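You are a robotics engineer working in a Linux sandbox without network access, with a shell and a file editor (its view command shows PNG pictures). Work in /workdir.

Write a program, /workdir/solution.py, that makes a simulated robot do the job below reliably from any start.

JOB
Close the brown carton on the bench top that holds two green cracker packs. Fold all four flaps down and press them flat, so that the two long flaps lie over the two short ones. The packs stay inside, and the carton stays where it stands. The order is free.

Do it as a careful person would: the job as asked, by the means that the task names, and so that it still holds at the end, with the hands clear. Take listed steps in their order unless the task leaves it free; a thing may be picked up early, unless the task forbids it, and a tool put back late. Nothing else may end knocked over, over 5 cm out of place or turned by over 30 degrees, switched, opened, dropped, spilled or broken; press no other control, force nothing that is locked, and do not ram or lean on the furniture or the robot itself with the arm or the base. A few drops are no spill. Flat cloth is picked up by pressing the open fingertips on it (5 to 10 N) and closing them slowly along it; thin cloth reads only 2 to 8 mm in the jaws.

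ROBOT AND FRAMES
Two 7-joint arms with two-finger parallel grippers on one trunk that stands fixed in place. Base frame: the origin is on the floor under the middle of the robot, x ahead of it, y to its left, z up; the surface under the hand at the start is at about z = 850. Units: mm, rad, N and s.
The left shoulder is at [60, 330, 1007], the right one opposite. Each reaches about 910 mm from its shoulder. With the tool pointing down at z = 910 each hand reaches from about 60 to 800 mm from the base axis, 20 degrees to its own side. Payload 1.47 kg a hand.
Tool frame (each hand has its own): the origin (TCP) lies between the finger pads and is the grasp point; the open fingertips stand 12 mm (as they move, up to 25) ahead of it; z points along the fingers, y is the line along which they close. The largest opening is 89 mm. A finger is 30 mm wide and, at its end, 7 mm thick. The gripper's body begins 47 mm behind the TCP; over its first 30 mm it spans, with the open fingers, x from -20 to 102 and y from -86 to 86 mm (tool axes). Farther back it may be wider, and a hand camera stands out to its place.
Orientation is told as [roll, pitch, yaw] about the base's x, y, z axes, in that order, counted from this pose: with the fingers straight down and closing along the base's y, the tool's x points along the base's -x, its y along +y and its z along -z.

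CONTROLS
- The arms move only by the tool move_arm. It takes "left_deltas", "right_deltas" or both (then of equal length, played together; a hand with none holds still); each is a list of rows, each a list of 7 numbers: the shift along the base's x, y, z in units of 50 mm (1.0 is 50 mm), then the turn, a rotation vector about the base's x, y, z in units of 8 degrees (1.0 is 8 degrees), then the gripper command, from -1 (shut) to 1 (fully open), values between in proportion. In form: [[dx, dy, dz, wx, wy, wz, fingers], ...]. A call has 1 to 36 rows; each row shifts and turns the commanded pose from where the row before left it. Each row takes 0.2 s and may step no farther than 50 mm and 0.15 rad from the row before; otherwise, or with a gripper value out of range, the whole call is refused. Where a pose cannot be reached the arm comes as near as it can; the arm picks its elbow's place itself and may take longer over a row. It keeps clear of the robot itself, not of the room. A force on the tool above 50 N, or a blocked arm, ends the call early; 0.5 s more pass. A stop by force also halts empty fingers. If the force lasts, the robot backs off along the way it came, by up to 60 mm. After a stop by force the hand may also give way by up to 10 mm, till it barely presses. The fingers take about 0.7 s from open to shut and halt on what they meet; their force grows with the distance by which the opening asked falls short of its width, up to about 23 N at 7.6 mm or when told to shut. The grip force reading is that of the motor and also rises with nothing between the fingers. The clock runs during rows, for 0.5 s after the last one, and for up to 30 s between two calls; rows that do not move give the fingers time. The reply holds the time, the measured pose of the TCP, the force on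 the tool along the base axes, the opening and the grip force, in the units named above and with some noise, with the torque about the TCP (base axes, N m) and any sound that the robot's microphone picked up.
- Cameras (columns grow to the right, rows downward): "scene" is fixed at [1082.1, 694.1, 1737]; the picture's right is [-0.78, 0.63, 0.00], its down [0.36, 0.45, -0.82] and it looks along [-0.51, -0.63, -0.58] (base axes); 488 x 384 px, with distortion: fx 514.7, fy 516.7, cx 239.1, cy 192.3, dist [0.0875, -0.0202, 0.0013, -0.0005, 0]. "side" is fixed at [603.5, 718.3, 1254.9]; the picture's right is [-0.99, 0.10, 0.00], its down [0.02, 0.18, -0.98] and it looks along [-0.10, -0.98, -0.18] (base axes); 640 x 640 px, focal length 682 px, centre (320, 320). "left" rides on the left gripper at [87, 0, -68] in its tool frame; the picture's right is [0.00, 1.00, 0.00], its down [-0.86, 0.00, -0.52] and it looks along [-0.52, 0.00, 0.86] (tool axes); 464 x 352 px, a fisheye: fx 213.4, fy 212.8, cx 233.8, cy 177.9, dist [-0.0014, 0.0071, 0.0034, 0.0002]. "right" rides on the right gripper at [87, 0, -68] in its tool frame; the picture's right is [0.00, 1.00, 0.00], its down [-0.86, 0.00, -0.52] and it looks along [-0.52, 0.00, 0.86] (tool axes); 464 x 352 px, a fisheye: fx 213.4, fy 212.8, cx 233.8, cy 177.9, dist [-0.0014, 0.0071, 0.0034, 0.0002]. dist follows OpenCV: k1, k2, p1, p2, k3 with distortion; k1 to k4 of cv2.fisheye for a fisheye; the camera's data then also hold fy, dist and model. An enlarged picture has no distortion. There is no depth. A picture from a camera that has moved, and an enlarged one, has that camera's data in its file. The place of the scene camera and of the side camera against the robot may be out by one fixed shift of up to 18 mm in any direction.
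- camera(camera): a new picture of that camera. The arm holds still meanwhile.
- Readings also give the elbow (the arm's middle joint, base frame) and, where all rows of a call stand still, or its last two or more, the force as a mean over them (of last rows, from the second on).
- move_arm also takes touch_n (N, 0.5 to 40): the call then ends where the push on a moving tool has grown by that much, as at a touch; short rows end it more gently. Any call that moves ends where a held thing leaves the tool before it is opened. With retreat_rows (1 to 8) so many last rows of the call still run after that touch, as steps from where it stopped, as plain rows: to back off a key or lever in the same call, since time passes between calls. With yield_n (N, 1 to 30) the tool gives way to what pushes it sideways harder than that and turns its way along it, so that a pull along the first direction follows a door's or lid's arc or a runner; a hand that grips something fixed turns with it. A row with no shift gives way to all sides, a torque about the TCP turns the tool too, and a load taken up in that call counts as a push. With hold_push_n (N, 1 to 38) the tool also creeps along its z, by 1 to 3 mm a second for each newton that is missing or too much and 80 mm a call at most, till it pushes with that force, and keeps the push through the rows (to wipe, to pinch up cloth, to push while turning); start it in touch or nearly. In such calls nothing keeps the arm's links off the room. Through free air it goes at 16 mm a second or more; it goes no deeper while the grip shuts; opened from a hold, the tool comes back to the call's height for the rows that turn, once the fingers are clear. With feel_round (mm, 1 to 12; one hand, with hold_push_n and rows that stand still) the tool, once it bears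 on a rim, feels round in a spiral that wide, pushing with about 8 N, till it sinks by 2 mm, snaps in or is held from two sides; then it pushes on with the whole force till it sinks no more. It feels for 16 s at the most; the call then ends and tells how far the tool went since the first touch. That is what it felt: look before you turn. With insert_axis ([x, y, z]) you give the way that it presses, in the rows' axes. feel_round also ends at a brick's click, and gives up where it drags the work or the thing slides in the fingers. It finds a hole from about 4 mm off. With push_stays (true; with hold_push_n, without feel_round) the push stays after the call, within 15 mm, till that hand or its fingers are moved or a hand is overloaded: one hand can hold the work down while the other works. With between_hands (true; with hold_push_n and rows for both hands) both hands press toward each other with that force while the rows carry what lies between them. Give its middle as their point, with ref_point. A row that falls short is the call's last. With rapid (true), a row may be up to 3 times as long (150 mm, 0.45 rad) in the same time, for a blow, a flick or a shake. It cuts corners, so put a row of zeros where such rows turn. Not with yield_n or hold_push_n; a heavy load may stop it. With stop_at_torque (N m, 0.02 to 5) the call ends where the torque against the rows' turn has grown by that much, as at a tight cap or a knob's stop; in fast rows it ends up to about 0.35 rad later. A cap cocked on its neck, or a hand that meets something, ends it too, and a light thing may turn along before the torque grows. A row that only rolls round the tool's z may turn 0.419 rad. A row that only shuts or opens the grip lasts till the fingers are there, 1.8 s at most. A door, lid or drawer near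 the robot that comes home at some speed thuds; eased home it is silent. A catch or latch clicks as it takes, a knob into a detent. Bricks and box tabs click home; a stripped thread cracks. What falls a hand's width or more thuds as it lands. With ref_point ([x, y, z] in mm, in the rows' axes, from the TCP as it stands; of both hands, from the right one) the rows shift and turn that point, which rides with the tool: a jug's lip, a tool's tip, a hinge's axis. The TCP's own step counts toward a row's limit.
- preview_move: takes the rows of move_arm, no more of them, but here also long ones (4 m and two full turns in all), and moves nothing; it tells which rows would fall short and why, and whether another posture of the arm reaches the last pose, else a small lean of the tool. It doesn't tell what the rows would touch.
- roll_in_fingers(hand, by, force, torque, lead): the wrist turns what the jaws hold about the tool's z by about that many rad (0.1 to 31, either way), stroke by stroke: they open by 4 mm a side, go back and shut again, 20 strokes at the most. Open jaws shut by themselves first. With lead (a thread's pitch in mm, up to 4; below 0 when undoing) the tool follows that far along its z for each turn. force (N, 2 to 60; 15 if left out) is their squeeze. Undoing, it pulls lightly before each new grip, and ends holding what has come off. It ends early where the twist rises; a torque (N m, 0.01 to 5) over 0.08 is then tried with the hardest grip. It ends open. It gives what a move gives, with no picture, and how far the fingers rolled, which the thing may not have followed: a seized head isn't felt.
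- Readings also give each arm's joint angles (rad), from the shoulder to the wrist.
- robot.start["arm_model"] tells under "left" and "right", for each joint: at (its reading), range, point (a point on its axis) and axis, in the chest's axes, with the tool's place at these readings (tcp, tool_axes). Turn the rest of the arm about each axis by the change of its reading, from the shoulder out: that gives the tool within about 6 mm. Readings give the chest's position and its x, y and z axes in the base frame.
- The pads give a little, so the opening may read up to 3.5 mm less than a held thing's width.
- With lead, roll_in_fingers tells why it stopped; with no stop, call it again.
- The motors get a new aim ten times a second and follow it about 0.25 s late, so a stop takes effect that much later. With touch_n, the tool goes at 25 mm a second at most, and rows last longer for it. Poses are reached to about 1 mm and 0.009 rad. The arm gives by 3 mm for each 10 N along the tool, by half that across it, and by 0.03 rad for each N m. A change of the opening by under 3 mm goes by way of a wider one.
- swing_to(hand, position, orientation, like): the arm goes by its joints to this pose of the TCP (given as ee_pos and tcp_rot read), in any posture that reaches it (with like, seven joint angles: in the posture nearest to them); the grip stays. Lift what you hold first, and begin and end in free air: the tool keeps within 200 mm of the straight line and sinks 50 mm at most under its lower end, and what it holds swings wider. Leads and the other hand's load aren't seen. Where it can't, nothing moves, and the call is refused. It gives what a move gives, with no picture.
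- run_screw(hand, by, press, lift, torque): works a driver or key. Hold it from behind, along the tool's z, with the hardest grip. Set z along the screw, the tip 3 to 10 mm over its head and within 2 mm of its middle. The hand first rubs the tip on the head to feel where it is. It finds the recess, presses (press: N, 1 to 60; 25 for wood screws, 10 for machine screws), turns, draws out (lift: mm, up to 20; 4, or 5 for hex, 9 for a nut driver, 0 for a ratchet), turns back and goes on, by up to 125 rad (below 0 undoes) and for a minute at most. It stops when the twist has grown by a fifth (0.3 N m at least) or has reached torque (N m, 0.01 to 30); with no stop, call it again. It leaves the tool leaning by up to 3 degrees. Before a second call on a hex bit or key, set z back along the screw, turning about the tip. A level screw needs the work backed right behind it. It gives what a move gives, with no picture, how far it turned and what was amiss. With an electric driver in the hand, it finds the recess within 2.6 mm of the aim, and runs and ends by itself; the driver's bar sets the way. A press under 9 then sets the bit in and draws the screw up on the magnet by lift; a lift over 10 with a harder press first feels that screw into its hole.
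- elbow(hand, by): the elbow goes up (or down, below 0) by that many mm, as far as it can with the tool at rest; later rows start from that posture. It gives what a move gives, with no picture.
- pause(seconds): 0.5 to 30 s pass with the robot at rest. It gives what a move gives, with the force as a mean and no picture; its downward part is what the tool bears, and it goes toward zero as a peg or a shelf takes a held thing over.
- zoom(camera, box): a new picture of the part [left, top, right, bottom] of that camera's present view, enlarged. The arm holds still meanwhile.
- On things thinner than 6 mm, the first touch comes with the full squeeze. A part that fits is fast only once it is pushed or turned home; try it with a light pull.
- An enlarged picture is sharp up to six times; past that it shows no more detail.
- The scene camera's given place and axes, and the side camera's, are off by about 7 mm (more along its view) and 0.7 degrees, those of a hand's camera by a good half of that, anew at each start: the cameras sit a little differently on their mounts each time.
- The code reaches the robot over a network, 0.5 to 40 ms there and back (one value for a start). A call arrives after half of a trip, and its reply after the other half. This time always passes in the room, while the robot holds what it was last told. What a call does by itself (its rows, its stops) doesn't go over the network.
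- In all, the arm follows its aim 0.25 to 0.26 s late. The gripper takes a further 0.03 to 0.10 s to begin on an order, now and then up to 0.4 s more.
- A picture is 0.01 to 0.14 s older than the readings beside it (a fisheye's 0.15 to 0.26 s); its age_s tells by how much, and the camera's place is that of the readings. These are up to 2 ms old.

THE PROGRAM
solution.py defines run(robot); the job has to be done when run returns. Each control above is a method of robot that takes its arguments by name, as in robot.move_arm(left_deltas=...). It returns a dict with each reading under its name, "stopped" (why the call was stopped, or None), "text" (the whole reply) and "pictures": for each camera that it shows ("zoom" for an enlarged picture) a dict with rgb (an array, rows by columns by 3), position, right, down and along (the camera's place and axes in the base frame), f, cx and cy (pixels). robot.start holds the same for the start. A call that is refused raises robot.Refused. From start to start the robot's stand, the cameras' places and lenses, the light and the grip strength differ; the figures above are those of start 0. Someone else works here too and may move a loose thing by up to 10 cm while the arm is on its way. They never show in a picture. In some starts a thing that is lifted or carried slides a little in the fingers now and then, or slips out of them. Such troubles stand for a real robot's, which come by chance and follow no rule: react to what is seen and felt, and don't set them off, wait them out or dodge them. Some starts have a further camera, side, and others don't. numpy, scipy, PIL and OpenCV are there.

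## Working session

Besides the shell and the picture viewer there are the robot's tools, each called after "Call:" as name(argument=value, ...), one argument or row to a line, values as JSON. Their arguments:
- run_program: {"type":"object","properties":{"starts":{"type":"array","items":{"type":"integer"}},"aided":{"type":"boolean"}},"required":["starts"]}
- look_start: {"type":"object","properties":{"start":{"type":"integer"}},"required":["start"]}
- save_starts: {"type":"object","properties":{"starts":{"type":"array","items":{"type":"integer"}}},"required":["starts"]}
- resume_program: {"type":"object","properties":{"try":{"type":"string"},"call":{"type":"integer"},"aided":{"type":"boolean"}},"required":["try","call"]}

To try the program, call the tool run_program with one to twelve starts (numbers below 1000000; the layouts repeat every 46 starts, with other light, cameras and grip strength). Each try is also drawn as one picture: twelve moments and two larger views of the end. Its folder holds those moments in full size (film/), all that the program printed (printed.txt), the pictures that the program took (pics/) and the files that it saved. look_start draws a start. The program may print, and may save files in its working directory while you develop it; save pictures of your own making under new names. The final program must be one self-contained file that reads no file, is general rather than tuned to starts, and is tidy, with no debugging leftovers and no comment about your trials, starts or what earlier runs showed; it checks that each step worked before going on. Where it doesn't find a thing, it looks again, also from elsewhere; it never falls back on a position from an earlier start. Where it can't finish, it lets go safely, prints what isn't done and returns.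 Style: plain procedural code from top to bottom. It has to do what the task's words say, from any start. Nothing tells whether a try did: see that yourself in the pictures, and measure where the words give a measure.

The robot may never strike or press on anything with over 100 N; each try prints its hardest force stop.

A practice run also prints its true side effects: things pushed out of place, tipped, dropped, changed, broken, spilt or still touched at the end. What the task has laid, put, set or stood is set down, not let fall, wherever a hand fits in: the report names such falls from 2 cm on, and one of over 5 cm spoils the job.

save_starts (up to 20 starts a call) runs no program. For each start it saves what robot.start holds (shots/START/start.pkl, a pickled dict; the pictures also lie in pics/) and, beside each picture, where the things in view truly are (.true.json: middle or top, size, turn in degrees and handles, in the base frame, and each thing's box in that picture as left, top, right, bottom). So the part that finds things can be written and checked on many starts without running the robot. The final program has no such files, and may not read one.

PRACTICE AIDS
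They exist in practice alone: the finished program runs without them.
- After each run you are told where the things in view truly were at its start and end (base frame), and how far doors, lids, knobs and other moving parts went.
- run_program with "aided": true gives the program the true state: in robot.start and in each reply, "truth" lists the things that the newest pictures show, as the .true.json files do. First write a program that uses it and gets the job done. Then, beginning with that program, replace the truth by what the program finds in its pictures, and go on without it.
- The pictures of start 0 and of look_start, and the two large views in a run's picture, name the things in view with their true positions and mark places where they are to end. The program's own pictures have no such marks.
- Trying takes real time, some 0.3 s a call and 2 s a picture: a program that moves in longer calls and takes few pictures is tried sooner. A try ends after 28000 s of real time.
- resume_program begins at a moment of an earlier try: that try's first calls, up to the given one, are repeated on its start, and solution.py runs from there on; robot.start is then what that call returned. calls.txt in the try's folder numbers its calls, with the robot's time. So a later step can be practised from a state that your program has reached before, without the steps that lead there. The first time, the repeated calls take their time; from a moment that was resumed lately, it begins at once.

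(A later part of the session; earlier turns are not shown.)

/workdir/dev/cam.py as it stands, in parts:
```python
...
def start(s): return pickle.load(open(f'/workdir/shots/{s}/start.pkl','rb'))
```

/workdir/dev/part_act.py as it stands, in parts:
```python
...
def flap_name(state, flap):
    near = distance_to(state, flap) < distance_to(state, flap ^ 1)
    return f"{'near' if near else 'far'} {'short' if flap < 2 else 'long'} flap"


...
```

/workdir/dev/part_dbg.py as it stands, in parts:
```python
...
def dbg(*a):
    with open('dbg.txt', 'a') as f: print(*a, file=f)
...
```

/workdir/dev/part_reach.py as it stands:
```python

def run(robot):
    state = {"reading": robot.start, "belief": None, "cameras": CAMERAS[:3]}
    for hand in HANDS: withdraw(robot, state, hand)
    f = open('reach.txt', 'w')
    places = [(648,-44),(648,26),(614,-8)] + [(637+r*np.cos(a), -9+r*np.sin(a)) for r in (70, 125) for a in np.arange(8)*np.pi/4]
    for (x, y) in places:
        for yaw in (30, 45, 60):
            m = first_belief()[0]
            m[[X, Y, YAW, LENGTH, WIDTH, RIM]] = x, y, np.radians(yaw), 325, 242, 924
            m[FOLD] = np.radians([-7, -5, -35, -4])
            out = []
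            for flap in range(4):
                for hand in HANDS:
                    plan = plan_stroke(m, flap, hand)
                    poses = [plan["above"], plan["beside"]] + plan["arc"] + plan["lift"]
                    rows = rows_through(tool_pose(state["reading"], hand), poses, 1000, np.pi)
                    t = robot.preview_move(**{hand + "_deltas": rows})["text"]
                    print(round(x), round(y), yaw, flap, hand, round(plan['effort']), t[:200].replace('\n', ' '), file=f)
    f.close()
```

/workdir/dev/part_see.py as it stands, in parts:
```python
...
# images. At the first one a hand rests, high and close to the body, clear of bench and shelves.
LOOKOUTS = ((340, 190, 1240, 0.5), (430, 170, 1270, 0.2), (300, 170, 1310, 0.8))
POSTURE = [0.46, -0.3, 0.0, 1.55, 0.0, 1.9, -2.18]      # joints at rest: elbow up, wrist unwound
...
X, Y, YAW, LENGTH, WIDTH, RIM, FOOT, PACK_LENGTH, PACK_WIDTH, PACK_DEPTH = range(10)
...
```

```bash
cd /workdir; grep -E "^(648|614|637) " runs/010_start0/reach.txt | grep -v "every row" | awk '$6<900' | sed -E 's/hand would fall short//' | cut -c1-200 | head -70
```

```text
648 -44 45 2 left 889 left : row 22, 23 (row 22: the arm would meet the other arm; short by 50.0 mm and 0.297 rad; no clear posture reaches the last pose from here; it does with the tool turned by [0.
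648 -44 60 2 left 881 left : row 20, 21, 22, 23 (row 20: the arm is stretched; short by 30.0 mm and 0.157 rad; no clear posture reaches the last pose from here; it does with the tool turned by [-0.175
648 26 30 1 right 888 right : row 23 (row 23: the arm is stretched; short by 11.0 mm and 0.087 rad; no clear posture reaches the last pose from here; it does with the tool turned by [0.087, -0.14, -0.
648 26 30 2 right 890 right : row 1, 2 (row 1: the arm would meet the other arm; short by 33.0 mm and 0.052 rad; another posture of the arm reaches the last pose)
648 26 60 2 left 846 left : row 22, 23 (row 22: the arm is stretched; short by 23.0 mm and 0.14 rad; no clear posture reaches the last pose from here; it does with the tool turned by [-0.436, -0.017, 
614 -8 30 2 right 794 right : row 1 (row 1: the arm would meet the other arm; short by 14.0 mm and 0.017 rad; another posture of the arm reaches the last pose)
614 -8 60 2 left 833 left : row 22, 23 (row 22: the arm is stretched; short by 15.0 mm and 0.087 rad; no clear posture reaches the last pose from here; it does with the tool turned by [-0.175, -0.297,
637 61 45 2 right 804 right : row 1, 2, 3 (row 1: the arm would meet the other arm; short by 46.0 mm and 0.035 rad; another posture of the arm reaches the last pose)
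637 61 60 2 left 822 left : row 23 (row 23: the arm would meet the other arm; short by 29.0 mm and 0.175 rad; no clear posture reaches the last pose from here; it does with the tool turned by [-0.436,
637 61 60 2 right 735 right : row 1 (row 1: the arm would meet the other arm; short by 10.0 mm and 0.0 rad; another posture of the arm reaches the last pose)
637 -79 45 1 left 840 left : row 1, 2, 3 (row 1: the arm would meet the other arm; short by 47.0 mm and 0.052 rad; another posture of the arm reaches the last pose)
637 -79 45 2 left 896 left : row 20, 21, 22, 23 (row 20: the arm would meet the other arm; short by 26.0 mm and 0.14 rad; no clear posture reaches the last pose from here; it does with the tool turned
637 -79 60 2 left 893 left : row 16, 17, 20, 21, 22, 23 (row 16: the arm is stretched; short by 7.0 mm and 0.0 rad; no clear posture reaches the last pose from here; it does with the tool turned by [-
637 116 45 2 right 897 right : row 1, 2, 3, 4, 5, 6 (row 1: the arm would meet the other arm; short by 104.0 mm and 0.105 rad; another posture of the arm reaches the last pose)
637 116 60 2 right 820 right : row 1, 2, 3, 4, 5 (row 1: the arm would meet the other arm; short by 64.0 mm and 0.017 rad; another posture of the arm reaches the last pose)
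637 -134 30 1 left 844 left : row 1, 2, 3, 4, 5 (row 1: the arm would meet the other arm; short by 65.0 mm and 0.052 rad; another posture of the arm reaches the last pose)
```

```bash
cd /workdir; python3 - <<'EOF'
import pickle, numpy as np, json, glob
for n in range(60):
    s=pickle.load(open(f'shots/{n}/start.pkl','rb'))
    print(n, np.round(s['left_ee_pos']), np.round(s['left_tcp_rot'],2), np.round(s['right_ee_pos']), np.round(s['right_tcp_rot'],2), np.round(s['right_elbow']), np.round(s['right_joint angles'],1), list(s['pictures'])[3:])
EOF
```

```text
0 [ 298.  117. 1263.] [0. 0. 0.] [ 354. -167. 1269.] [ 0. -0.  0.] [  57. -364. 1303.] [ 1.  -0.3 -0.3  1.4 -0.1  2.  -2.5] ['side']
1 [ 335.  202. 1243.] [0. 0. 0.] [ 375. -114. 1206.] [0. 0. 0.] [  56. -344. 1305.] [ 0.9 -0.2 -0.2  1.6 -0.   1.8 -2.5] ['side']
2 [ 348.  179. 1254.] [0. 0. 0.] [ 297. -121. 1268.] [0. 0. 0.] [  32. -359. 1300.] [ 0.8 -0.3 -0.   1.5 -0.   2.  -2.4] ['side']
3 [ 287.  517. 1269.] [0. 0. 0.] [ 344. -187. 1238.] [0. 0. 0.] [  53. -416. 1291.] [ 1.2 -0.4 -0.5  1.6 -0.2  1.9 -2.4] ['side']
4 [ 339.  617. 1173.] [0. 0. 0.] [ 365. -141. 1203.] [0. 0. 0.] [  54. -381. 1298.] [ 1.  -0.3 -0.4  1.7 -0.1  1.8 -2.5] ['side']
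5 [ 352.  172. 1177.] [0. 0. 0.] [ 350. -176. 1238.] [0. 0. 0.] [  59. -405. 1296.] [ 1.2 -0.4 -0.5  1.6 -0.2  1.9 -2.4] ['side']
6 [ 354.  167. 1225.] [0. 0. 0.] [ 349. -177. 1220.] [0. 0. 0.] [  55. -416. 1293.] [ 1.2 -0.4 -0.5  1.7 -0.2  1.9 -2.4] ['side']
7 [ 265.  540. 1240.] [0. 0. 0.] [ 365. -142. 1250.] [0. 0. 0.] [  66. -356. 1306.] [ 1.  -0.2 -0.4  1.4 -0.1  1.9 -2.5] ['side']
8 [ 352.  171. 1251.] [0. 0. 0.] [ 359. -158. 1194.] [0. 0. 0.] [  48. -403. 1296.] [ 1.1 -0.4 -0.4  1.7 -0.2  1.8 -2.4] ['side']
9 [ 369.  585. 1220.] [0. 0. 0.] [ 360. -154. 1219.] [0. 0. 0.] [  61. -397. 1296.] [ 1.2 -0.4 -0.5  1.6 -0.2  1.9 -2.4] ['side']
10 [ 362.  150. 1259.] [0. 0. 0.] [ 306.  -96. 1272.] [-0. -0.  0.] [  42. -335. 1303.] [ 0.6 -0.2  0.1  1.4  0.   2.  -2.4] ['side']
11 [ 276.  529. 1279.] [0. 0. 0.] [ 350. -175. 1270.] [0. 0. 0.] [  64. -381. 1302.] [ 1.2 -0.3 -0.5  1.4 -0.2  2.  -2.5] ['side']
12 [ 379.  100. 1228.] [0. 0. 0.] [ 366. -139. 1206.] [0. 0. 0.] [  54. -379. 1302.] [ 1.1 -0.3 -0.4  1.6 -0.1  1.8 -2.5] ['side']
13 [ 336.  201. 1248.] [0. 0. 0.] [ 354. -166. 1217.] [0. 0. 0.] [  56. -409. 1295.] [ 1.2 -0.4 -0.5  1.7 -0.2  1.9 -2.4] ['side']
14 [ 276.  529. 1272.] [0. 0. 0.] [ 347. -181. 1273.] [0. 0. 0.] [  63. -381. 1301.] [ 1.2 -0.3 -0.5  1.4 -0.2  2.  -2.5] ['side']
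15 [ 364.  146. 1184.] [0. 0. 0.] [ 356. -164. 1252.] [0. 0. 0.] [  68. -386. 1297.] [ 1.2 -0.3 -0.5  1.5 -0.2  2.  -2.4] ['side']
16 [ 355.  166. 1253.] [0. 0. 0.] [ 374. -115. 1227.] [0. 0. 0.] [  68. -340. 1303.] [ 0.9 -0.2 -0.2  1.5 -0.   1.9 -2.5] ['side']
17 [ 354.  601. 1220.] [0. 0. 0.] [ 360. -154. 1199.] [0. 0. 0.] [  58. -405. 1295.] [ 1.2 -0.4 -0.5  1.7 -0.2  1.8 -2.4] ['side']
18 [ 379.   99. 1225.] [0. 0. 0.] [ 341. -193. 1226.] [0. 0. 0.] [  46. -429. 1288.] [ 1.2 -0.5 -0.5  1.7 -0.2  1.9 -2.4] ['side']
19 [ 353.  171. 1215.] [0. 0. 0.] [ 300. -113. 1266.] [0. 0. 0.] [  34. -349. 1304.] [ 0.7 -0.3  0.   1.4  0.   2.  -2.4] ['side']
20 [ 349.  177. 1195.] [0. 0. 0.] [ 299. -114. 1276.] [0. 0. 0.] [  44. -350. 1303.] [ 0.8 -0.3 -0.1  1.4 -0.   2.  -2.4] ['side']
21 [ 378.  101. 1222.] [0. 0. 0.] [ 291. -135. 1270.] [ 0. -0.  0.] [  28. -369. 1300.] [ 0.8 -0.3 -0.1  1.5 -0.   2.  -2.4] ['side']
22 [ 357.  162. 1210.] [0. 0. 0.] [ 377. -106. 1228.] [0. 0. 0.] [  64. -328. 1304.] [ 0.7 -0.2 -0.1  1.4 -0.   1.9 -2.5] ['side']
23 [ 354.  601. 1211.] [0. 0. 0.] [ 359. -157. 1242.] [0. 0. 0.] [  66. -384. 1299.] [ 1.2 -0.3 -0.5  1.5 -0.2  1.9 -2.4] ['side']
24 [ 369.  585. 1180.] [0. 0. 0.] [ 344. -186. 1224.] [0. 0. 0.] [  56. -425. 1291.] [ 1.2 -0.5 -0.5  1.7 -0.2  1.9 -2.4] ['side']
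25 [ 345.  185. 1226.] [0. 0. 0.] [ 366. -139. 1236.] [0. 0. 0.] [  64. -365. 1302.] [ 1.1 -0.3 -0.4  1.5 -0.1  1.9 -2.5] ['side']
26 [ 351.  174. 1265.] [0. 0. 0.] [ 303. -104. 1254.] [0. 0. 0.] [  34. -353. 1302.] [ 0.7 -0.3  0.   1.5  0.   1.9 -2.4] ['side']
27 [ 357.  160. 1198.] [0. 0. 0.] [ 349. -177. 1248.] [0. 0. 0.] [  60. -403. 1296.] [ 1.2 -0.4 -0.5  1.5 -0.2  2.  -2.4] ['side']
28 [ 264.  541. 1279.] [0. 0. 0.] [ 374. -117. 1186.] [0. 0. 0.] [  53. -364. 1303.] [ 0.9 -0.3 -0.3  1.7 -0.1  1.7 -2.5] ['side']
29 [ 355.  166. 1228.] [0. 0. 0.] [ 343. -189. 1178.] [ 0.  0. -0.] [  41. -443. 1281.] [ 1.2 -0.5 -0.4  1.9 -0.2  1.8 -2.4] ['side']
30 [ 355.  166. 1262.] [0. 0. 0.] [ 337. -199. 1200.] [0. 0. 0.] [  42. -449. 1283.] [ 1.2 -0.6 -0.5  1.8 -0.2  1.8 -2.4] ['side']
31 [ 359.  157. 1181.] [0. 0. 0.] [ 355. -165. 1177.] [0. 0. 0.] [  45. -421. 1292.] [ 1.2 -0.5 -0.4  1.8 -0.2  1.7 -2.4] ['side']
32 [ 361.  152. 1231.] [0. 0. 0.] [ 373. -120. 1220.] [0. 0. 0.] [  65. -350. 1302.] [ 0.9 -0.2 -0.3  1.5 -0.1  1.8 -2.5] ['side']
33 [ 360.  155. 1200.] [0. 0. 0.] [ 370. -127. 1179.] [0. 0. 0.] [  47. -370. 1301.] [ 1.  -0.3 -0.3  1.7 -0.1  1.7 -2.5] ['side']
34 [ 276.  529. 1272.] [0. 0. 0.] [ 345. -186. 1252.] [0. 0. 0.] [  61. -410. 1292.] [ 1.3 -0.4 -0.5  1.5 -0.2  2.  -2.4] ['side']
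35 [ 360.  154. 1256.] [0. 0. 0.] [ 305.  -98. 1248.] [ 0. -0.  0.] [  29. -344. 1306.] [ 0.7 -0.3  0.1  1.5  0.   1.9 -2.4] ['side']
36 [ 359.  157. 1197.] [0. 0. 0.] [ 306.  -97. 1254.] [0. 0. 0.] [  37. -344. 1306.] [ 0.6 -0.3  0.1  1.5  0.   1.9 -2.4] ['side']
37 [ 366.  140. 1229.] [0. 0. 0.] [ 308.  -87. 1266.] [-0. -0.  0.] [  43. -335. 1303.] [ 0.6 -0.2  0.1  1.4  0.   2.  -2.4] ['side']
38 [ 361.  153. 1219.] [0. 0. 0.] [ 365. -142. 1252.] [0. 0. 0.] [  69. -356. 1304.] [ 1.  -0.2 -0.4  1.4 -0.1  1.9 -2.5] ['side']
39 [ 368.  135. 1246.] [0. 0. 0.] [ 370. -127. 1223.] [0. 0. 0.] [  60. -353. 1305.] [ 0.9 -0.2 -0.3  1.5 -0.1  1.8 -2.5] ['side']
40 [ 295.  125. 1282.] [0. 0. 0.] [ 364. -144. 1245.] [0. 0. 0.] [  66. -365. 1302.] [ 1.1 -0.3 -0.4  1.5 -0.1  1.9 -2.5] ['side']
41 [ 357.  161. 1196.] [0. 0. 0.] [ 358. -160. 1256.] [0. 0. 0.] [  72. -384. 1299.] [ 1.3 -0.3 -0.5  1.4 -0.2  2.  -2.4] ['side']
42 [ 350.  176. 1218.] [0. 0. 0.] [ 367. -138. 1230.] [0. 0. 0.] [  64. -369. 1300.] [ 1.1 -0.3 -0.4  1.5 -0.1  1.9 -2.5] ['side']
43 [ 348.  180. 1241.] [0. 0. 0.] [ 353. -169. 1183.] [0. 0. 0.] [  47. -423. 1291.] [ 1.2 -0.5 -0.4  1.8 -0.2  1.8 -2.4] ['side']
44 [ 276.  529. 1261.] [0. 0. 0.] [ 362. -150. 1234.] [0. 0. 0.] [  68. -383. 1300.] [ 1.2 -0.3 -0.5  1.5 -0.2  1.9 -2.4] ['side']
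45 [ 293.  130. 1278.] [-0.  0.  0.] [ 355. -166. 1210.] [0. 0. 0.] [  50. -404. 1296.] [ 1.1 -0.4 -0.4  1.7 -0.2  1.8 -2.4] ['side']
46 [ 356.  162. 1242.] [0. 0. 0.] [ 343. -189. 1270.] [ 0. -0.  0.] [  72. -409. 1295.] [ 1.4 -0.4 -0.6  1.4 -0.2  2.  -2.4] ['side']
47 [ 348.  180. 1209.] [0. 0. 0.] [ 368. -133. 1206.] [0. 0. 0.] [  61. -374. 1298.] [ 1.1 -0.3 -0.4  1.6 -0.1  1.8 -2.5] ['side']
48 [ 354.  601. 1175.] [0. 0. 0.] [ 370. -128. 1210.] [0. 0. 0.] [  61. -366. 1305.] [ 1.  -0.3 -0.3  1.6 -0.1  1.8 -2.5] ['side']
49 [ 365.  143. 1239.] [0. 0. 0.] [ 342. -191. 1223.] [0. 0. 0.] [  47. -425. 1289.] [ 1.2 -0.5 -0.5  1.7 -0.2  1.9 -2.4] ['side']
50 [ 367.  137. 1233.] [0. 0. 0.] [ 297. -119. 1278.] [0. 0. 0.] [  40. -352. 1304.] [ 0.8 -0.3 -0.   1.4 -0.   2.  -2.4] ['side']
51 [ 355.  602. 1174.] [0. 0. 0.] [ 346. -183. 1259.] [0. 0. 0.] [  67. -405. 1296.] [ 1.3 -0.4 -0.5  1.5 -0.2  2.  -2.4] ['side']
52 [ 287.  517. 1254.] [-0.  0.  0.] [ 342. -192. 1179.] [0. 0. 0.] [  37. -440. 1280.] [ 1.2 -0.6 -0.4  1.9 -0.2  1.8 -2.4] ['side']
53 [ 347.  182. 1264.] [0. 0. 0.] [ 365. -142. 1235.] [0. 0. 0.] [  63. -369. 1301.] [ 1.1 -0.3 -0.4  1.5 -0.1  1.9 -2.5] ['side']
54 [ 276.  529. 1259.] [0. 0. 0.] [ 364. -146. 1226.] [0. 0. 0.] [  65. -382. 1297.] [ 1.2 -0.3 -0.5  1.6 -0.1  1.9 -2.4] ['side']
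55 [ 361.  152. 1232.] [0. 0. 0.] [ 283. -151. 1279.] [0. 0. 0.] [  28. -382. 1300.] [ 0.9 -0.4 -0.1  1.5 -0.1  2.1 -2.4] ['side']
56 [ 339.  617. 1186.] [0. 0. 0.] [ 374. -116. 1221.] [0. 0. 0.] [  61. -346. 1306.] [ 0.8 -0.2 -0.2  1.5 -0.   1.8 -2.5] ['side']
57 [ 353.  170. 1263.] [0. 0. 0.] [ 354. -168. 1249.] [0. 0. 0.] [  63. -389. 1295.] [ 1.2 -0.3 -0.5  1.5 -0.2  1.9 -2.5] ['side']
58 [ 369.  585. 1217.] [0. 0. 0.] [ 294. -127. 1272.] [0. 0. 0.] [  32. -360. 1301.] [ 0.8 -0.3 -0.   1.4 -0.   2.  -2.4] ['side']
59 [ 356.  163. 1213.] [0. 0. 0.] [ 375. -115. 1179.] [0. 0. 0.] [  53. -361. 1303.] [ 1.  -0.3 -0.3  1.7 -0.1  1.7 -2.5] ['side']
```

```bash
cd /workdir; sed -i 's/LOOKOUTS = ((340, 190, 1240, 0.5), (430, 170, 1270, 0.2), (300, 170, 1310, 0.8))/LOOKOUTS = ((310, 205, 1245, 0.5), (430, 170, 1270, 0.2), (300, 170, 1310, 0.8))/' dev/part_see.py; grep -n "^LOOKOUTS" dev/part_see.py; cat dev/part_see.py dev/part_act.py dev/part_reach.py > solution.py
cat > dev/reachsum.py <<'EOF'
import collections,sys
R=collections.OrderedDict()
for l in open(sys.argv[1]):
    p=l.split(None,6); R.setdefault(tuple(p[:3]),{})[(int(p[3]),p[4])]=(int(p[5]),p[6].strip())
n=0
for k,v in R.items():
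    s=''
    bad=[]
    for f in range(4):
        ok=[h[0].upper() for h in ('left','right') if 'every row' in v[f,h][1]]
        n+=len(ok)
        best=min(('left','right'),key=lambda h:v[f,h][0])[0].upper()
        s+=' %-2s(%s)'%(''.join(ok),best)
        if not ok: bad.append((f,best,v[f,'left' if best=='L' else 'right'][1][22:120]))
    if bad or len(sys.argv)>2: print(k,s,*bad)
print(n)
EOF
python3 dev/reachsum.py runs/010_start0/reach.txt | tail -1
```

```text
27:LOOKOUTS = ((310, 205, 1245, 0.5), (430, 170, 1270, 0.2), (300, 170, 1310, 0.8))
265
```

Call:
run_program(
  starts=[0],
  aided=true,
)

```text
start 0: the program ran to its end; ended at 37 s after 458 calls; force stops 0; side effects: none; picture: runs/011_start0/film.png
truly, at the start (base frame, mm): spare carton left flap middle [769.0, 76.0, 983.0], turned to 7.0 degrees (shut -90.0, open 60.0); spare carton right flap middle [530.0, -162.0, 983.0], turned to 5.0 degrees (shut -90.0, open 60.0); spare carton front flap middle [538.0, 67.0, 977.0], turned to 35.2 degrees (shut -90.0, open 60.0); spare carton back flap middle [738.0, -133.0, 988.0], turned to 4.0 degrees (shut -90.0, open 60.0)
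truly, at the end (base frame, mm): spare carton left flap middle [769.0, 76.0, 983.0], turned to 7.0 degrees (shut -90.0, open 60.0); spare carton right flap middle [530.0, -162.0, 983.0], turned to 5.0 degrees (shut -90.0, open 60.0); spare carton front flap middle [538.0, 67.0, 977.0], turned to 35.2 degrees (shut -90.0, open 60.0); spare carton back flap middle [738.0, -133.0, 988.0], turned to 4.0 degrees (shut -90.0, open 60.0); cookie pack middle [394.0, -581.0, 1092.0], turned -138.0 degrees; crisp bag middle [393.0, -627.0, 1351.0], turned -120.0 degrees
truly, parts that move: spare carton left flap turns from -90 (shut) to 60 (open) degrees: 7 at the start, 7 to 7 on the way, 7 at the end; spare carton right flap turns from -90 (shut) to 60 (open) degrees: 5 at the start, 5 to 5 on the way, 5 at the end; spare carton front flap turns from -90 (shut) to 60 (open) degrees: 35.2 at the start, 35.2 to 35.2 on the way, 35.2 at the end; spare carton back flap turns from -90 (shut) to 60 (open) degrees: 4 at the start, 4 to 4 on the way, 4 at the end
```

```bash
cd /workdir; python3 dev/reachsum.py runs/011_start0/reach.txt
```

```text
('707', '-9', '30')    (L) L (L) LR(L) R (R) (0, 'L', 'hort: row 1, 2 (row 1: the arm is stretched; short by 29.0 mm and 0.052 rad; another posture of th')
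('762', '-9', '30')    (L) L (L) LR(L) R (R) (0, 'L', 'hort: row 1, 2, 3, 4, 5 (row 1: the arm is stretched; short by 113.0 mm and 0.157 rad; another pos')
('762', '-9', '60')  L (L) LR(R) R (R)   (R) (3, 'R', 'short: row 1 (row 1: the arm is stretched; short by 25.0 mm and 0.035 rad; another posture of the ')
('725', '79', '30')    (L) L (L) LR(L) R (R) (0, 'L', 'hort: row 1, 2 (row 1: the arm is stretched; short by 67.0 mm and 0.087 rad; another posture of th')
('725', '-97', '30')    (L) LR(R) LR(R) R (R) (0, 'L', 'hort: row 1, 2 (row 1: the arm is stretched; short by 66.0 mm and 0.087 rad; another posture of th')
288
```

```bash
cd /workdir; cat > dev/part_inj.py <<'EOF'

# ---- injection: as if the carton had been moved at a certain moment
INJ = {'n': 0, 'looks': 0}
def _shift(state, rng):
    m = state['belief'][0].copy(); a = rng.uniform(0, 2 * np.pi); r = rng.uniform(50, 100); w = rng.uniform(-0.25, 0.25)
    m[X] += r * np.cos(a); m[Y] += r * np.sin(a); m[YAW] += w
    state['belief'] = m, state['belief'][1]
    dbg('INJECT', round(r * np.cos(a)), round(r * np.sin(a)), round(np.degrees(w)))
_stroke = stroke
def stroke(robot, state, flap):
    INJ['phase'] = 0; INJ['n'] += 1
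    dbg('STROKE', INJ['n'], flap_name(state, flap))
    INJ['when'] = INJ['plan'].pop(flap, None)
    if INJ['when'] == 0: _shift(state, INJ['rng'])
    t = _stroke(robot, state, flap)
    dbg('RESULT', t)
    return t
_still = still_in_place
def still_in_place(robot, state, flap):
    ok = _still(robot, state, flap)
    INJ['phase'] += 1
    if ok and INJ['when'] == INJ['phase']: _shift(state, INJ['rng'])
    return ok
_run3 = run
def run(robot):
    rng = INJ['rng'] = np.random.default_rng(int(abs(robot.start['left_ee_pos'][1] * 1000 + robot.start['right_ee_pos'][2] * 10)))
    INJ['plan'] = {int(f): int(rng.choice(PHASES)) for f in rng.choice(4, 2, replace=False)}
    dbg('PLAN', INJ['plan'])
    _run3(robot)
PHASES = [0, 1]
EOF
cat dev/part_see.py dev/part_act.py dev/part_dbg.py dev/part_inj.py > solution.py
```

```text
(no output)
```

Call:
run_program(
  starts=[14,15,16,17,18,19],
  aided=true,
)

```text
start 14: the program ran to its end; ended at 186 s after 114 calls; force stops 0; side effects: none; picture: runs/012_start14/film.png
truly, at the start (base frame, mm): spare carton left flap middle [733.0, 111.0, 983.0], turned to 7.0 degrees (shut -90.0, open 60.0); spare carton right flap middle [495.0, -127.0, 983.0], turned to 5.0 degrees (shut -90.0, open 60.0); spare carton front flap middle [502.0, 102.0, 977.0], turned to 35.2 degrees (shut -90.0, open 60.0); spare carton back flap middle [703.0, -98.0, 988.0], turned to 4.0 degrees (shut -90.0, open 60.0); cookie pack middle [358.0, -546.0, 1092.0], turned -138.0 degrees; crisp bag middle [357.0, -592.0, 1351.0], turned -120.0 degrees
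truly, at the end (base frame, mm): spare carton left flap middle [685.0, 63.0, 922.0], turned to -90.0 degrees (shut -90.0, open 60.0); spare carton right flap middle [543.0, -80.0, 922.0], turned to -90.0 degrees (shut -90.0, open 60.0); spare carton front flap middle [570.0, 35.0, 927.0], turned to -90.0 degrees (shut -90.0, open 60.0); spare carton back flap middle [657.0, -52.0, 927.0], turned to -90.0 degrees (shut -90.0, open 60.0); cookie pack middle [358.0, -546.0, 1092.0], turned -138.0 degrees; crisp bag middle [357.0, -592.0, 1351.0], turned -120.0 degrees; cookie pack middle [402.0, -590.0, 1092.0], turned -134.0 degrees
truly, parts that move: spare carton left flap turns from -90 (shut) to 60 (open) degrees: 7 at the start, -90 to 7 on the way, -90 at the end; spare carton right flap turns from -90 (shut) to 60 (open) degrees: 5 at the start, -90 to 5 on the way, -90 at the end; spare carton front flap turns from -90 (shut) to 60 (open) degrees: 35.2 at the start, -90 to 35.7 on the way, -90 at the end; spare carton back flap turns from -90 (shut) to 60 (open) degrees: 4 at the start, -90 to 4.1 on the way, -90 at the end
The far short flap is not done yet: the fingers met something on the way down.
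The far long flap is not done yet: the carton was not where it had been.
The carton is closed, with the long flaps flat over the short ones.

start 15: the program ran to its end; ended at 181 s after 113 calls; force stops 0; side effects: none; picture: runs/012_start15/film.png
truly, at the start (base frame, mm): spare carton left flap middle [769.0, 76.0, 983.0], turned to 7.0 degrees (shut -90.0, open 60.0); spare carton right flap middle [530.0, -162.0, 983.0], turned to 5.0 degrees (shut -90.0, open 60.0); spare carton front flap middle [538.0, 67.0, 977.0], turned to 35.2 degrees (shut -90.0, open 60.0); spare carton back flap middle [738.0, -133.0, 988.0], turned to 4.0 degrees (shut -90.0, open 60.0)
truly, at the end (base frame, mm): spare carton left flap middle [721.0, 27.0, 922.0], turned to -90.0 degrees (shut -90.0, open 60.0); spare carton right flap middle [578.0, -115.0, 922.0], turned to -90.0 degrees (shut -90.0, open 60.0); spare carton front flap middle [606.0, 0.0, 927.0], turned to -90.0 degrees (shut -90.0, open 60.0); spare carton back flap middle [693.0, -87.0, 927.0], turned to -90.0 degrees (shut -90.0, open 60.0); cookie pack middle [394.0, -581.0, 1092.0], turned -138.0 degrees; crisp bag middle [393.0, -627.0, 1351.0], turned -120.0 degrees
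truly, parts that move: spare carton left flap turns from -90 (shut) to 60 (open) degrees: 7 at the start, -90 to 7 on the way, -90 at the end; spare carton right flap turns from -90 (shut) to 60 (open) degrees: 5 at the start, -90 to 5 on the way, -90 at the end; spare carton front flap turns from -90 (shut) to 60 (open) degrees: 35.2 at the start, -90 to 35.6 on the way, -90 at the end; spare carton back flap turns from -90 (shut) to 60 (open) degrees: 4 at the start, -90 to 4.1 on the way, -90 at the end
The far short flap is not done yet: the carton was not where it had been.
The far long flap is not done yet: the carton was not where it had been.
The carton is closed, with the long flaps flat over the short ones.

start 16: the program ran to its end; ended at 175 s after 113 calls; force stops 0; side effects: none; picture: runs/012_start16/film.png
truly, at the start (base frame, mm): spare carton left flap middle [769.0, 146.0, 983.0], turned to 7.0 degrees (shut -90.0, open 60.0); spare carton right flap middle [530.0, -92.0, 983.0], turned to 5.0 degrees (shut -90.0, open 60.0); spare carton front flap middle [538.0, 138.0, 977.0], turned to 35.2 degrees (shut -90.0, open 60.0); spare carton back flap middle [738.0, -63.0, 988.0], turned to 4.0 degrees (shut -90.0, open 60.0); cookie pack middle [394.0, -510.0, 1092.0], turned -138.0 degrees; cracker pack middle [601.0, -21.0, 881.0], turned -45.0 degrees
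truly, at the end (base frame, mm): spare carton left flap middle [721.0, 98.0, 922.0], turned to -90.0 degrees (shut -90.0, open 60.0); spare carton right flap middle [578.0, -45.0, 922.0], turned to -90.0 degrees (shut -90.0, open 60.0); spare carton front flap middle [606.0, 70.0, 927.0], turned to -90.0 degrees (shut -90.0, open 60.0); spare carton back flap middle [693.0, -17.0, 927.0], turned to -90.0 degrees (shut -90.0, open 60.0); cookie pack middle [394.0, -510.0, 1092.0], turned -138.0 degrees; crisp bag middle [393.0, -556.0, 1351.0], turned -120.0 degrees; cookie pack middle [437.0, -555.0, 1092.0], turned -134.0 degrees
truly, parts that move: spare carton left flap turns from -90 (shut) to 60 (open) degrees: 7 at the start, -90 to 7 on the way, -90 at the end; spare carton right flap turns from -90 (shut) to 60 (open) degrees: 5 at the start, -90 to 5 on the way, -90 at the end; spare carton front flap turns from -90 (shut) to 60 (open) degrees: 35.2 at the start, -90 to 35.6 on the way, -90 at the end; spare carton back flap turns from -90 (shut) to 60 (open) degrees: 4 at the start, -90 to 4.1 on the way, -90 at the end
The far short flap is not done yet: the carton was not where it had been.
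The far long flap is not done yet: the carton was not where it had been.
The carton is closed, with the long flaps flat over the short ones.

start 17: the program ran to its end; ended at 179 s after 114 calls; force stops 0; side effects: none; picture: runs/012_start17/film.png
truly, at the start (base frame, mm): spare carton left flap middle [733.0, 111.0, 983.0], turned to 7.0 degrees (shut -90.0, open 60.0); spare carton right flap middle [495.0, -127.0, 983.0], turned to 5.0 degrees (shut -90.0, open 60.0); spare carton front flap middle [502.0, 102.0, 977.0], turned to 35.2 degrees (shut -90.0, open 60.0); spare carton back flap middle [703.0, -98.0, 988.0], turned to 4.0 degrees (shut -90.0, open 60.0); cracker pack middle [566.0, -56.0, 881.0], turned -45.0 degrees; cookie pack middle [358.0, -546.0, 1092.0], turned -138.0 degrees; spare carton middle [613.0, -9.0, 886.0], turned -135.0 degrees
truly, at the end (base frame, mm): spare carton left flap middle [685.0, 63.0, 922.0], turned to -90.0 degrees (shut -90.0, open 60.0); spare carton right flap middle [543.0, -80.0, 922.0], turned to -90.0 degrees (shut -90.0, open 60.0); spare carton front flap middle [571.0, 35.0, 927.0], turned to -90.0 degrees (shut -90.0, open 60.0); spare carton back flap middle [658.0, -52.0, 927.0], turned to -90.0 degrees (shut -90.0, open 60.0); cookie pack middle [358.0, -546.0, 1092.0], turned -138.0 degrees; crisp bag middle [357.0, -592.0, 1351.0], turned -120.0 degrees; cookie pack middle [402.0, -590.0, 1092.0], turned -134.0 degrees
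truly, parts that move: spare carton left flap turns from -90 (shut) to 60 (open) degrees: 7 at the start, -90 to 7 on the way, -90 at the end; spare carton right flap turns from -90 (shut) to 60 (open) degrees: 5 at the start, -90 to 5 on the way, -90 at the end; spare carton front flap turns from -90 (shut) to 60 (open) degrees: 35.2 at the start, -90 to 35.6 on the way, -90 at the end; spare carton back flap turns from -90 (shut) to 60 (open) degrees: 4 at the start, -90 to 4.1 on the way, -90 at the end
The far short flap is not done yet: the carton was not where it had been.
The near long flap is not done yet: the carton was not where it had been.
The carton is closed, with the long flaps flat over the short ones.

start 18: the program ran to its end; ended at 169 s after 106 calls; force stops 0; side effects: none; picture: runs/012_start18/film.png
truly, at the start (base frame, mm): spare carton left flap middle [769.0, 76.0, 983.0], turned to 7.0 degrees (shut -90.0, open 60.0); spare carton right flap middle [530.0, -162.0, 983.0], turned to 5.0 degrees (shut -90.0, open 60.0); spare carton front flap middle [538.0, 67.0, 977.0], turned to 35.2 degrees (shut -90.0, open 60.0); spare carton back flap middle [738.0, -133.0, 988.0], turned to 4.0 degrees (shut -90.0, open 60.0); cookie pack middle [394.0, -581.0, 1092.0], turned -138.0 degrees; cracker pack middle [601.0, -92.0, 881.0], turned -45.0 degrees
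truly, at the end (base frame, mm): spare carton left flap middle [721.0, 27.0, 922.0], turned to -90.0 degrees (shut -90.0, open 60.0); spare carton right flap middle [578.0, -115.0, 922.0], turned to -90.0 degrees (shut -90.0, open 60.0); spare carton front flap middle [606.0, -1.0, 927.0], turned to -90.0 degrees (shut -90.0, open 60.0); spare carton back flap middle [693.0, -88.0, 927.0], turned to -90.0 degrees (shut -90.0, open 60.0); cookie pack middle [394.0, -581.0, 1092.0], turned -138.0 degrees; crisp bag middle [393.0, -627.0, 1351.0], turned -120.0 degrees
truly, parts that move: spare carton left flap turns from -90 (shut) to 60 (open) degrees: 7 at the start, -90 to 7 on the way, -90 at the end; spare carton right flap turns from -90 (shut) to 60 (open) degrees: 5 at the start, -90 to 5 on the way, -90 at the end; spare carton front flap turns from -90 (shut) to 60 (open) degrees: 35.2 at the start, -90 to 35.6 on the way, -90 at the end; spare carton back flap turns from -90 (shut) to 60 (open) degrees: 4 at the start, -90 to 4.1 on the way, -90 at the end
The near long flap is not done yet: the carton was not where it had been.
The far long flap is not done yet: the carton was not where it had been.
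The carton is closed, with the long flaps flat over the short ones.

start 19: the program ran to its end; ended at 164 s after 107 calls; force stops 0; side effects: none; picture: runs/012_start19/film.png
truly, at the start (base frame, mm): spare carton left flap middle [769.0, 146.0, 983.0], turned to 7.0 degrees (shut -90.0, open 60.0); spare carton right flap middle [530.0, -92.0, 983.0], turned to 5.0 degrees (shut -90.0, open 60.0); spare carton front flap middle [538.0, 137.0, 977.0], turned to 35.2 degrees (shut -90.0, open 60.0); spare carton back flap middle [738.0, -63.0, 988.0], turned to 4.0 degrees (shut -90.0, open 60.0); cookie pack middle [393.0, -510.0, 1092.0], turned -138.0 degrees
truly, at the end (base frame, mm): spare carton left flap middle [721.0, 98.0, 922.0], turned to -90.0 degrees (shut -90.0, open 60.0); spare carton right flap middle [578.0, -45.0, 922.0], turned to -90.0 degrees (shut -90.0, open 60.0); spare carton front flap middle [606.0, 70.0, 927.0], turned to -90.0 degrees (shut -90.0, open 60.0); spare carton back flap middle [693.0, -17.0, 927.0], turned to -90.0 degrees (shut -90.0, open 60.0); cookie pack middle [393.0, -510.0, 1092.0], turned -138.0 degrees; crisp bag middle [392.0, -556.0, 1351.0], turned -120.0 degrees; cookie pack middle [437.0, -555.0, 1092.0], turned -134.0 degrees
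truly, parts that move: spare carton left flap turns from -90 (shut) to 60 (open) degrees: 7 at the start, -90 to 7 on the way, -90 at the end; spare carton right flap turns from -90 (shut) to 60 (open) degrees: 5 at the start, -90 to 5 on the way, -90 at the end; spare carton front flap turns from -90 (shut) to 60 (open) degrees: 35.2 at the start, -90 to 35.6 on the way, -90 at the end; spare carton back flap turns from -90 (shut) to 60 (open) degrees: 4 at the start, -90 to 4.1 on the way, -90 at the end
The near short flap is not done yet: the carton was not where it had been.
The far long flap is not done yet: the carton was not where it had been.
The carton is closed, with the long flaps flat over the short ones.
```

```bash
cd /workdir; grep -hE "INJECT|RESULT|swing|preview|False" runs/012_start14/dbg.txt | cut -c1-220; sed -i 's/^PHASES = .*/PHASES = [2]/' dev/part_inj.py; cat dev/part_see.py dev/part_act.py dev/part_dbg.py dev/part_inj.py > solution.py
```

```text
  swing left 8.8 [309.8, 204.5, 1245.0] [  -9.  375. 1291.] [0.539, -0.468, -0.04, 1.656, -0.024, 1.955, -2.149] None
  move right False 30.3 F0 [0.6, 1.7, 0.1] tip [558. -63. 923.] lean 0 elbow [ 171. -229. 1264.] j [ 0.9   0.36 -0.48  1.67  0.18  1.15 -1.98] stopped in row 17 (right hand): the force on the tool changed by as much as
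RESULT None
INJECT -40 -35 -14
  move left False 53.2 F0 [0.8, -0.1, 0.8] tip [ 741.  104. 1045.] lean 25 elbow [ 267.  276. 1212.] j [ 0.29  0.63 -0.13  1.    0.42  1.23 -2.47] stopped in row 5 (left hand): the force on the tool changed by as much as
RESULT the fingers met something on the way down
  move left False 84.5 F0 [0.0, -0.5, 0.2] tip [675.  53. 924.] lean 2 elbow [ 274.  220. 1181.] j [ 0.53  0.76 -0.2   1.01  0.15  1.35 -2.  ] stopped in row 17 (left hand): the force on the tool changed by as much as 
RESULT None
  move left False 116.4 F0 [0.3, -1.0, 0.6] tip [587.  19. 928.] lean 0 elbow [ 215.  226. 1236.] j [ 0.62  0.51 -0.12  1.39  0.06  1.25 -1.86] stopped in row 17 (left hand): the force on the tool changed by as much as 
RESULT None
INJECT -13 -56 14
RESULT the carton was not where it had been
  move right False 173.9 F0 [-0.2, -0.4, -0.2] tip [646. -41. 928.] lean 0 elbow [ 246. -188. 1192.] j [ 0.78  0.75 -0.56  1.09  0.38  1.39 -2.07] stopped in row 17 (right hand): the force on the tool changed by as much 
RESULT None
```

Call:
run_program(
  starts=[20,21,22,23,24,25],
  aided=true,
)

```text
start 20: the program ran to its end; ended at 207 s after 120 calls; force stops 0; side effects: none; picture: runs/013_start20/film.png
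truly, at the start (base frame, mm): spare carton left flap middle [733.0, 111.0, 983.0], turned to 7.0 degrees (shut -90.0, open 60.0); spare carton right flap middle [495.0, -127.0, 983.0], turned to 5.0 degrees (shut -90.0, open 60.0); spare carton front flap middle [502.0, 102.0, 977.0], turned to 35.2 degrees (shut -90.0, open 60.0); spare carton back flap middle [703.0, -98.0, 988.0], turned to 4.0 degrees (shut -90.0, open 60.0); cracker pack middle [566.0, -57.0, 881.0], turned -45.0 degrees
truly, at the end (base frame, mm): spare carton left flap middle [686.0, 63.0, 922.0], turned to -90.0 degrees (shut -90.0, open 60.0); spare carton right flap middle [543.0, -80.0, 922.0], turned to -90.0 degrees (shut -90.0, open 60.0); spare carton front flap middle [571.0, 35.0, 927.0], turned to -90.0 degrees (shut -90.0, open 60.0); spare carton back flap middle [658.0, -52.0, 927.0], turned to -90.0 degrees (shut -90.0, open 60.0); cookie pack middle [358.0, -546.0, 1092.0], turned -138.0 degrees; crisp bag middle [357.0, -592.0, 1351.0], turned -120.0 degrees; cookie pack middle [402.0, -590.0, 1092.0], turned -134.0 degrees
truly, parts that move: spare carton left flap turns from -90 (shut) to 60 (open) degrees: 7 at the start, -90 to 7.1 on the way, -90 at the end; spare carton right flap turns from -90 (shut) to 60 (open) degrees: 5 at the start, -90 to 5 on the way, -90 at the end; spare carton front flap turns from -90 (shut) to 60 (open) degrees: 35.2 at the start, -90 to 35.8 on the way, -90 at the end; spare carton back flap turns from -90 (shut) to 60 (open) degrees: 4 at the start, -90 to 4.1 on the way, -90 at the end
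The near short flap is not done yet: the fingers did not feel it come to its stop.
The far short flap is not done yet: the fingers were not stopped at the height of the rim.
The carton is closed, with the long flaps flat over the short ones.

start 21: the program ran to its end; ended at 146 s after 82 calls; force stops 0; side effects: none; picture: runs/013_start21/film.png
truly, at the start (base frame, mm): spare carton left flap middle [769.0, 76.0, 983.0], turned to 7.0 degrees (shut -90.0, open 60.0); spare carton right flap middle [530.0, -163.0, 983.0], turned to 5.0 degrees (shut -90.0, open 60.0); spare carton front flap middle [538.0, 67.0, 977.0], turned to 35.2 degrees (shut -90.0, open 60.0); spare carton back flap middle [738.0, -133.0, 988.0], turned to 4.0 degrees (shut -90.0, open 60.0)
truly, at the end (base frame, mm): spare carton left flap middle [721.0, 27.0, 922.0], turned to -90.0 degrees (shut -90.0, open 60.0); spare carton right flap middle [578.0, -115.0, 922.0], turned to -90.0 degrees (shut -90.0, open 60.0); spare carton front flap middle [606.0, 0.0, 927.0], turned to -90.0 degrees (shut -90.0, open 60.0); spare carton back flap middle [693.0, -88.0, 927.0], turned to -90.0 degrees (shut -90.0, open 60.0); cookie pack middle [393.0, -581.0, 1092.0], turned -138.0 degrees; crisp bag middle [392.0, -627.0, 1351.0], turned -120.0 degrees
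truly, parts that move: spare carton left flap turns from -90 (shut) to 60 (open) degrees: 7 at the start, -90 to 7.1 on the way, -90 at the end; spare carton right flap turns from -90 (shut) to 60 (open) degrees: 5 at the start, -90 to 5 on the way, -90 at the end; spare carton front flap turns from -90 (shut) to 60 (open) degrees: 35.2 at the start, -90 to 35.7 on the way, -90 at the end; spare carton back flap turns from -90 (shut) to 60 (open) degrees: 4 at the start, -90 to 4.1 on the way, -90 at the end
The carton is closed, with the long flaps flat over the short ones.

start 22: the program ran to its end; ended at 171 s after 101 calls; force stops 0; side effects: none; picture: runs/013_start22/film.png
truly, at the start (base frame, mm): spare carton left flap middle [769.0, 146.0, 983.0], turned to 7.0 degrees (shut -90.0, open 60.0); spare carton right flap middle [530.0, -92.0, 983.0], turned to 5.0 degrees (shut -90.0, open 60.0); spare carton front flap middle [538.0, 138.0, 977.0], turned to 35.2 degrees (shut -90.0, open 60.0); spare carton back flap middle [738.0, -63.0, 988.0], turned to 4.0 degrees (shut -90.0, open 60.0); cracker pack middle [601.0, -21.0, 881.0], turned -45.0 degrees; cookie pack middle [394.0, -510.0, 1092.0], turned -138.0 degrees
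truly, at the end (base frame, mm): spare carton left flap middle [721.0, 98.0, 922.0], turned to -90.0 degrees (shut -90.0, open 60.0); spare carton right flap middle [578.0, -45.0, 922.0], turned to -90.0 degrees (shut -90.0, open 60.0); spare carton front flap middle [606.0, 70.0, 927.0], turned to -90.0 degrees (shut -90.0, open 60.0); spare carton back flap middle [693.0, -17.0, 927.0], turned to -90.0 degrees (shut -90.0, open 60.0); cookie pack middle [394.0, -510.0, 1092.0], turned -138.0 degrees; crisp bag middle [393.0, -556.0, 1351.0], turned -120.0 degrees; cookie pack middle [437.0, -555.0, 1092.0], turned -134.0 degrees
truly, parts that move: spare carton left flap turns from -90 (shut) to 60 (open) degrees: 7 at the start, -90 to 7 on the way, -90 at the end; spare carton right flap turns from -90 (shut) to 60 (open) degrees: 5 at the start, -90 to 5 on the way, -90 at the end; spare carton front flap turns from -90 (shut) to 60 (open) degrees: 35.2 at the start, -90 to 35.6 on the way, -90 at the end; spare carton back flap turns from -90 (shut) to 60 (open) degrees: 4 at the start, -90 to 4.1 on the way, -90 at the end
The near long flap is not done yet: the fingers were not stopped at the height of the rim.
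The carton is closed, with the long flaps flat over the short ones.

start 23: the program ran to its end; ended at 148 s after 82 calls; force stops 0; side effects: none; picture: runs/013_start23/film.png
truly, at the start (base frame, mm): spare carton left flap middle [733.0, 111.0, 983.0], turned to 7.0 degrees (shut -90.0, open 60.0); spare carton right flap middle [495.0, -127.0, 983.0], turned to 5.0 degrees (shut -90.0, open 60.0); spare carton front flap middle [502.0, 102.0, 977.0], turned to 35.2 degrees (shut -90.0, open 60.0); spare carton back flap middle [703.0, -98.0, 988.0], turned to 4.0 degrees (shut -90.0, open 60.0); cookie pack middle [358.0, -546.0, 1092.0], turned -138.0 degrees; cracker pack middle [566.0, -56.0, 881.0], turned -45.0 degrees; crisp bag middle [357.0, -592.0, 1351.0], turned -120.0 degrees
truly, at the end (base frame, mm): spare carton left flap middle [685.0, 63.0, 922.0], turned to -90.0 degrees (shut -90.0, open 60.0); spare carton right flap middle [543.0, -80.0, 922.0], turned to -90.0 degrees (shut -90.0, open 60.0); spare carton front flap middle [571.0, 35.0, 927.0], turned to -90.0 degrees (shut -90.0, open 60.0); spare carton back flap middle [658.0, -52.0, 927.0], turned to -90.0 degrees (shut -90.0, open 60.0); cookie pack middle [358.0, -546.0, 1092.0], turned -138.0 degrees; crisp bag middle [357.0, -592.0, 1351.0], turned -120.0 degrees; cookie pack middle [402.0, -590.0, 1092.0], turned -134.0 degrees
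truly, parts that move: spare carton left flap turns from -90 (shut) to 60 (open) degrees: 7 at the start, -90 to 7 on the way, -90 at the end; spare carton right flap turns from -90 (shut) to 60 (open) degrees: 5 at the start, -90 to 5 on the way, -90 at the end; spare carton front flap turns from -90 (shut) to 60 (open) degrees: 35.2 at the start, -90 to 35.6 on the way, -90 at the end; spare carton back flap turns from -90 (shut) to 60 (open) degrees: 4 at the start, -90 to 4.1 on the way, -90 at the end
solution.py:622: RuntimeWarning: invalid value encountered in arccos
  dbg('  move', hand, ok, r['time'], 'F0', r0[hand + '_wrist_force'], 'tip', fingertips(state, hand).round(), 'lean %.0f' % np.degrees(np.arccos(-tool_pose(r, hand)[1][2, 2])), 'elbow', np.round(r[hand + '_elbow']), 'j', np.round(r[hand + '_joint angles'], 2), (r['stopped'] or '')[:75])
The carton is closed, with the long flaps flat over the short ones.

start 24: the program ran to its end; ended at 154 s after 82 calls; force stops 0; side effects: none; picture: runs/013_start24/film.png
truly, at the start (base frame, mm): spare carton left flap middle [769.0, 76.0, 983.0], turned to 7.0 degrees (shut -90.0, open 60.0); spare carton right flap middle [530.0, -162.0, 983.0], turned to 5.0 degrees (shut -90.0, open 60.0); spare carton front flap middle [538.0, 67.0, 977.0], turned to 35.2 degrees (shut -90.0, open 60.0); spare carton back flap middle [738.0, -133.0, 988.0], turned to 4.0 degrees (shut -90.0, open 60.0); cookie pack middle [394.0, -581.0, 1092.0], turned -138.0 degrees; cracker pack middle [601.0, -92.0, 881.0], turned -45.0 degrees
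truly, at the end (base frame, mm): spare carton left flap middle [721.0, 27.0, 922.0], turned to -90.0 degrees (shut -90.0, open 60.0); spare carton right flap middle [578.0, -115.0, 922.0], turned to -90.0 degrees (shut -90.0, open 60.0); spare carton front flap middle [606.0, 0.0, 927.0], turned to -90.0 degrees (shut -90.0, open 60.0); spare carton back flap middle [693.0, -87.0, 927.0], turned to -90.0 degrees (shut -90.0, open 60.0); cookie pack middle [394.0, -581.0, 1092.0], turned -138.0 degrees; crisp bag middle [393.0, -627.0, 1351.0], turned -120.0 degrees
truly, parts that move: spare carton left flap turns from -90 (shut) to 60 (open) degrees: 7 at the start, -90 to 7 on the way, -90 at the end; spare carton right flap turns from -90 (shut) to 60 (open) degrees: 5 at the start, -90 to 5 on the way, -90 at the end; spare carton front flap turns from -90 (shut) to 60 (open) degrees: 35.2 at the start, -90 to 35.6 on the way, -90 at the end; spare carton back flap turns from -90 (shut) to 60 (open) degrees: 4 at the start, -90 to 4.1 on the way, -90 at the end
The carton is closed, with the long flaps flat over the short ones.

start 25: the program ran to its end; ended at 195 s after 107 calls; force stops 0; side effects: none; picture: runs/013_start25/film.png
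truly, at the start (base frame, mm): spare carton left flap middle [769.0, 146.0, 983.0], turned to 7.0 degrees (shut -90.0, open 60.0); spare carton right flap middle [530.0, -92.0, 983.0], turned to 5.0 degrees (shut -90.0, open 60.0); spare carton front flap middle [538.0, 137.0, 977.0], turned to 35.2 degrees (shut -90.0, open 60.0); spare carton back flap middle [738.0, -63.0, 988.0], turned to 4.0 degrees (shut -90.0, open 60.0); cookie pack middle [393.0, -510.0, 1092.0], turned -138.0 degrees; crisp bag middle [392.0, -556.0, 1351.0], turned -120.0 degrees; cracker pack middle [601.0, -21.0, 881.0], turned -45.0 degrees; cookie pack middle [437.0, -555.0, 1092.0], turned -134.0 degrees
truly, at the end (base frame, mm): spare carton left flap middle [721.0, 98.0, 922.0], turned to -90.0 degrees (shut -90.0, open 60.0); spare carton right flap middle [578.0, -45.0, 922.0], turned to -90.0 degrees (shut -90.0, open 60.0); spare carton front flap middle [606.0, 70.0, 927.0], turned to -90.0 degrees (shut -90.0, open 60.0); spare carton back flap middle [693.0, -17.0, 927.0], turned to -90.0 degrees (shut -90.0, open 60.0); cookie pack middle [393.0, -510.0, 1092.0], turned -138.0 degrees; crisp bag middle [392.0, -556.0, 1351.0], turned -120.0 degrees; cookie pack middle [437.0, -555.0, 1092.0], turned -134.0 degrees
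truly, parts that move: spare carton left flap turns from -90 (shut) to 60 (open) degrees: 7 at the start, -90 to 7 on the way, -90 at the end; spare carton right flap turns from -90 (shut) to 60 (open) degrees: 5 at the start, -90 to 5 on the way, -90 at the end; spare carton front flap turns from -90 (shut) to 60 (open) degrees: 35.2 at the start, -90 to 35.6 on the way, -90 at the end; spare carton back flap turns from -90 (shut) to 60 (open) degrees: 4 at the start, -90 to 4.1 on the way, -90 at the end
The far long flap is not done yet: it did not stay down.
The carton is closed, with the long flaps flat over the short ones.
```

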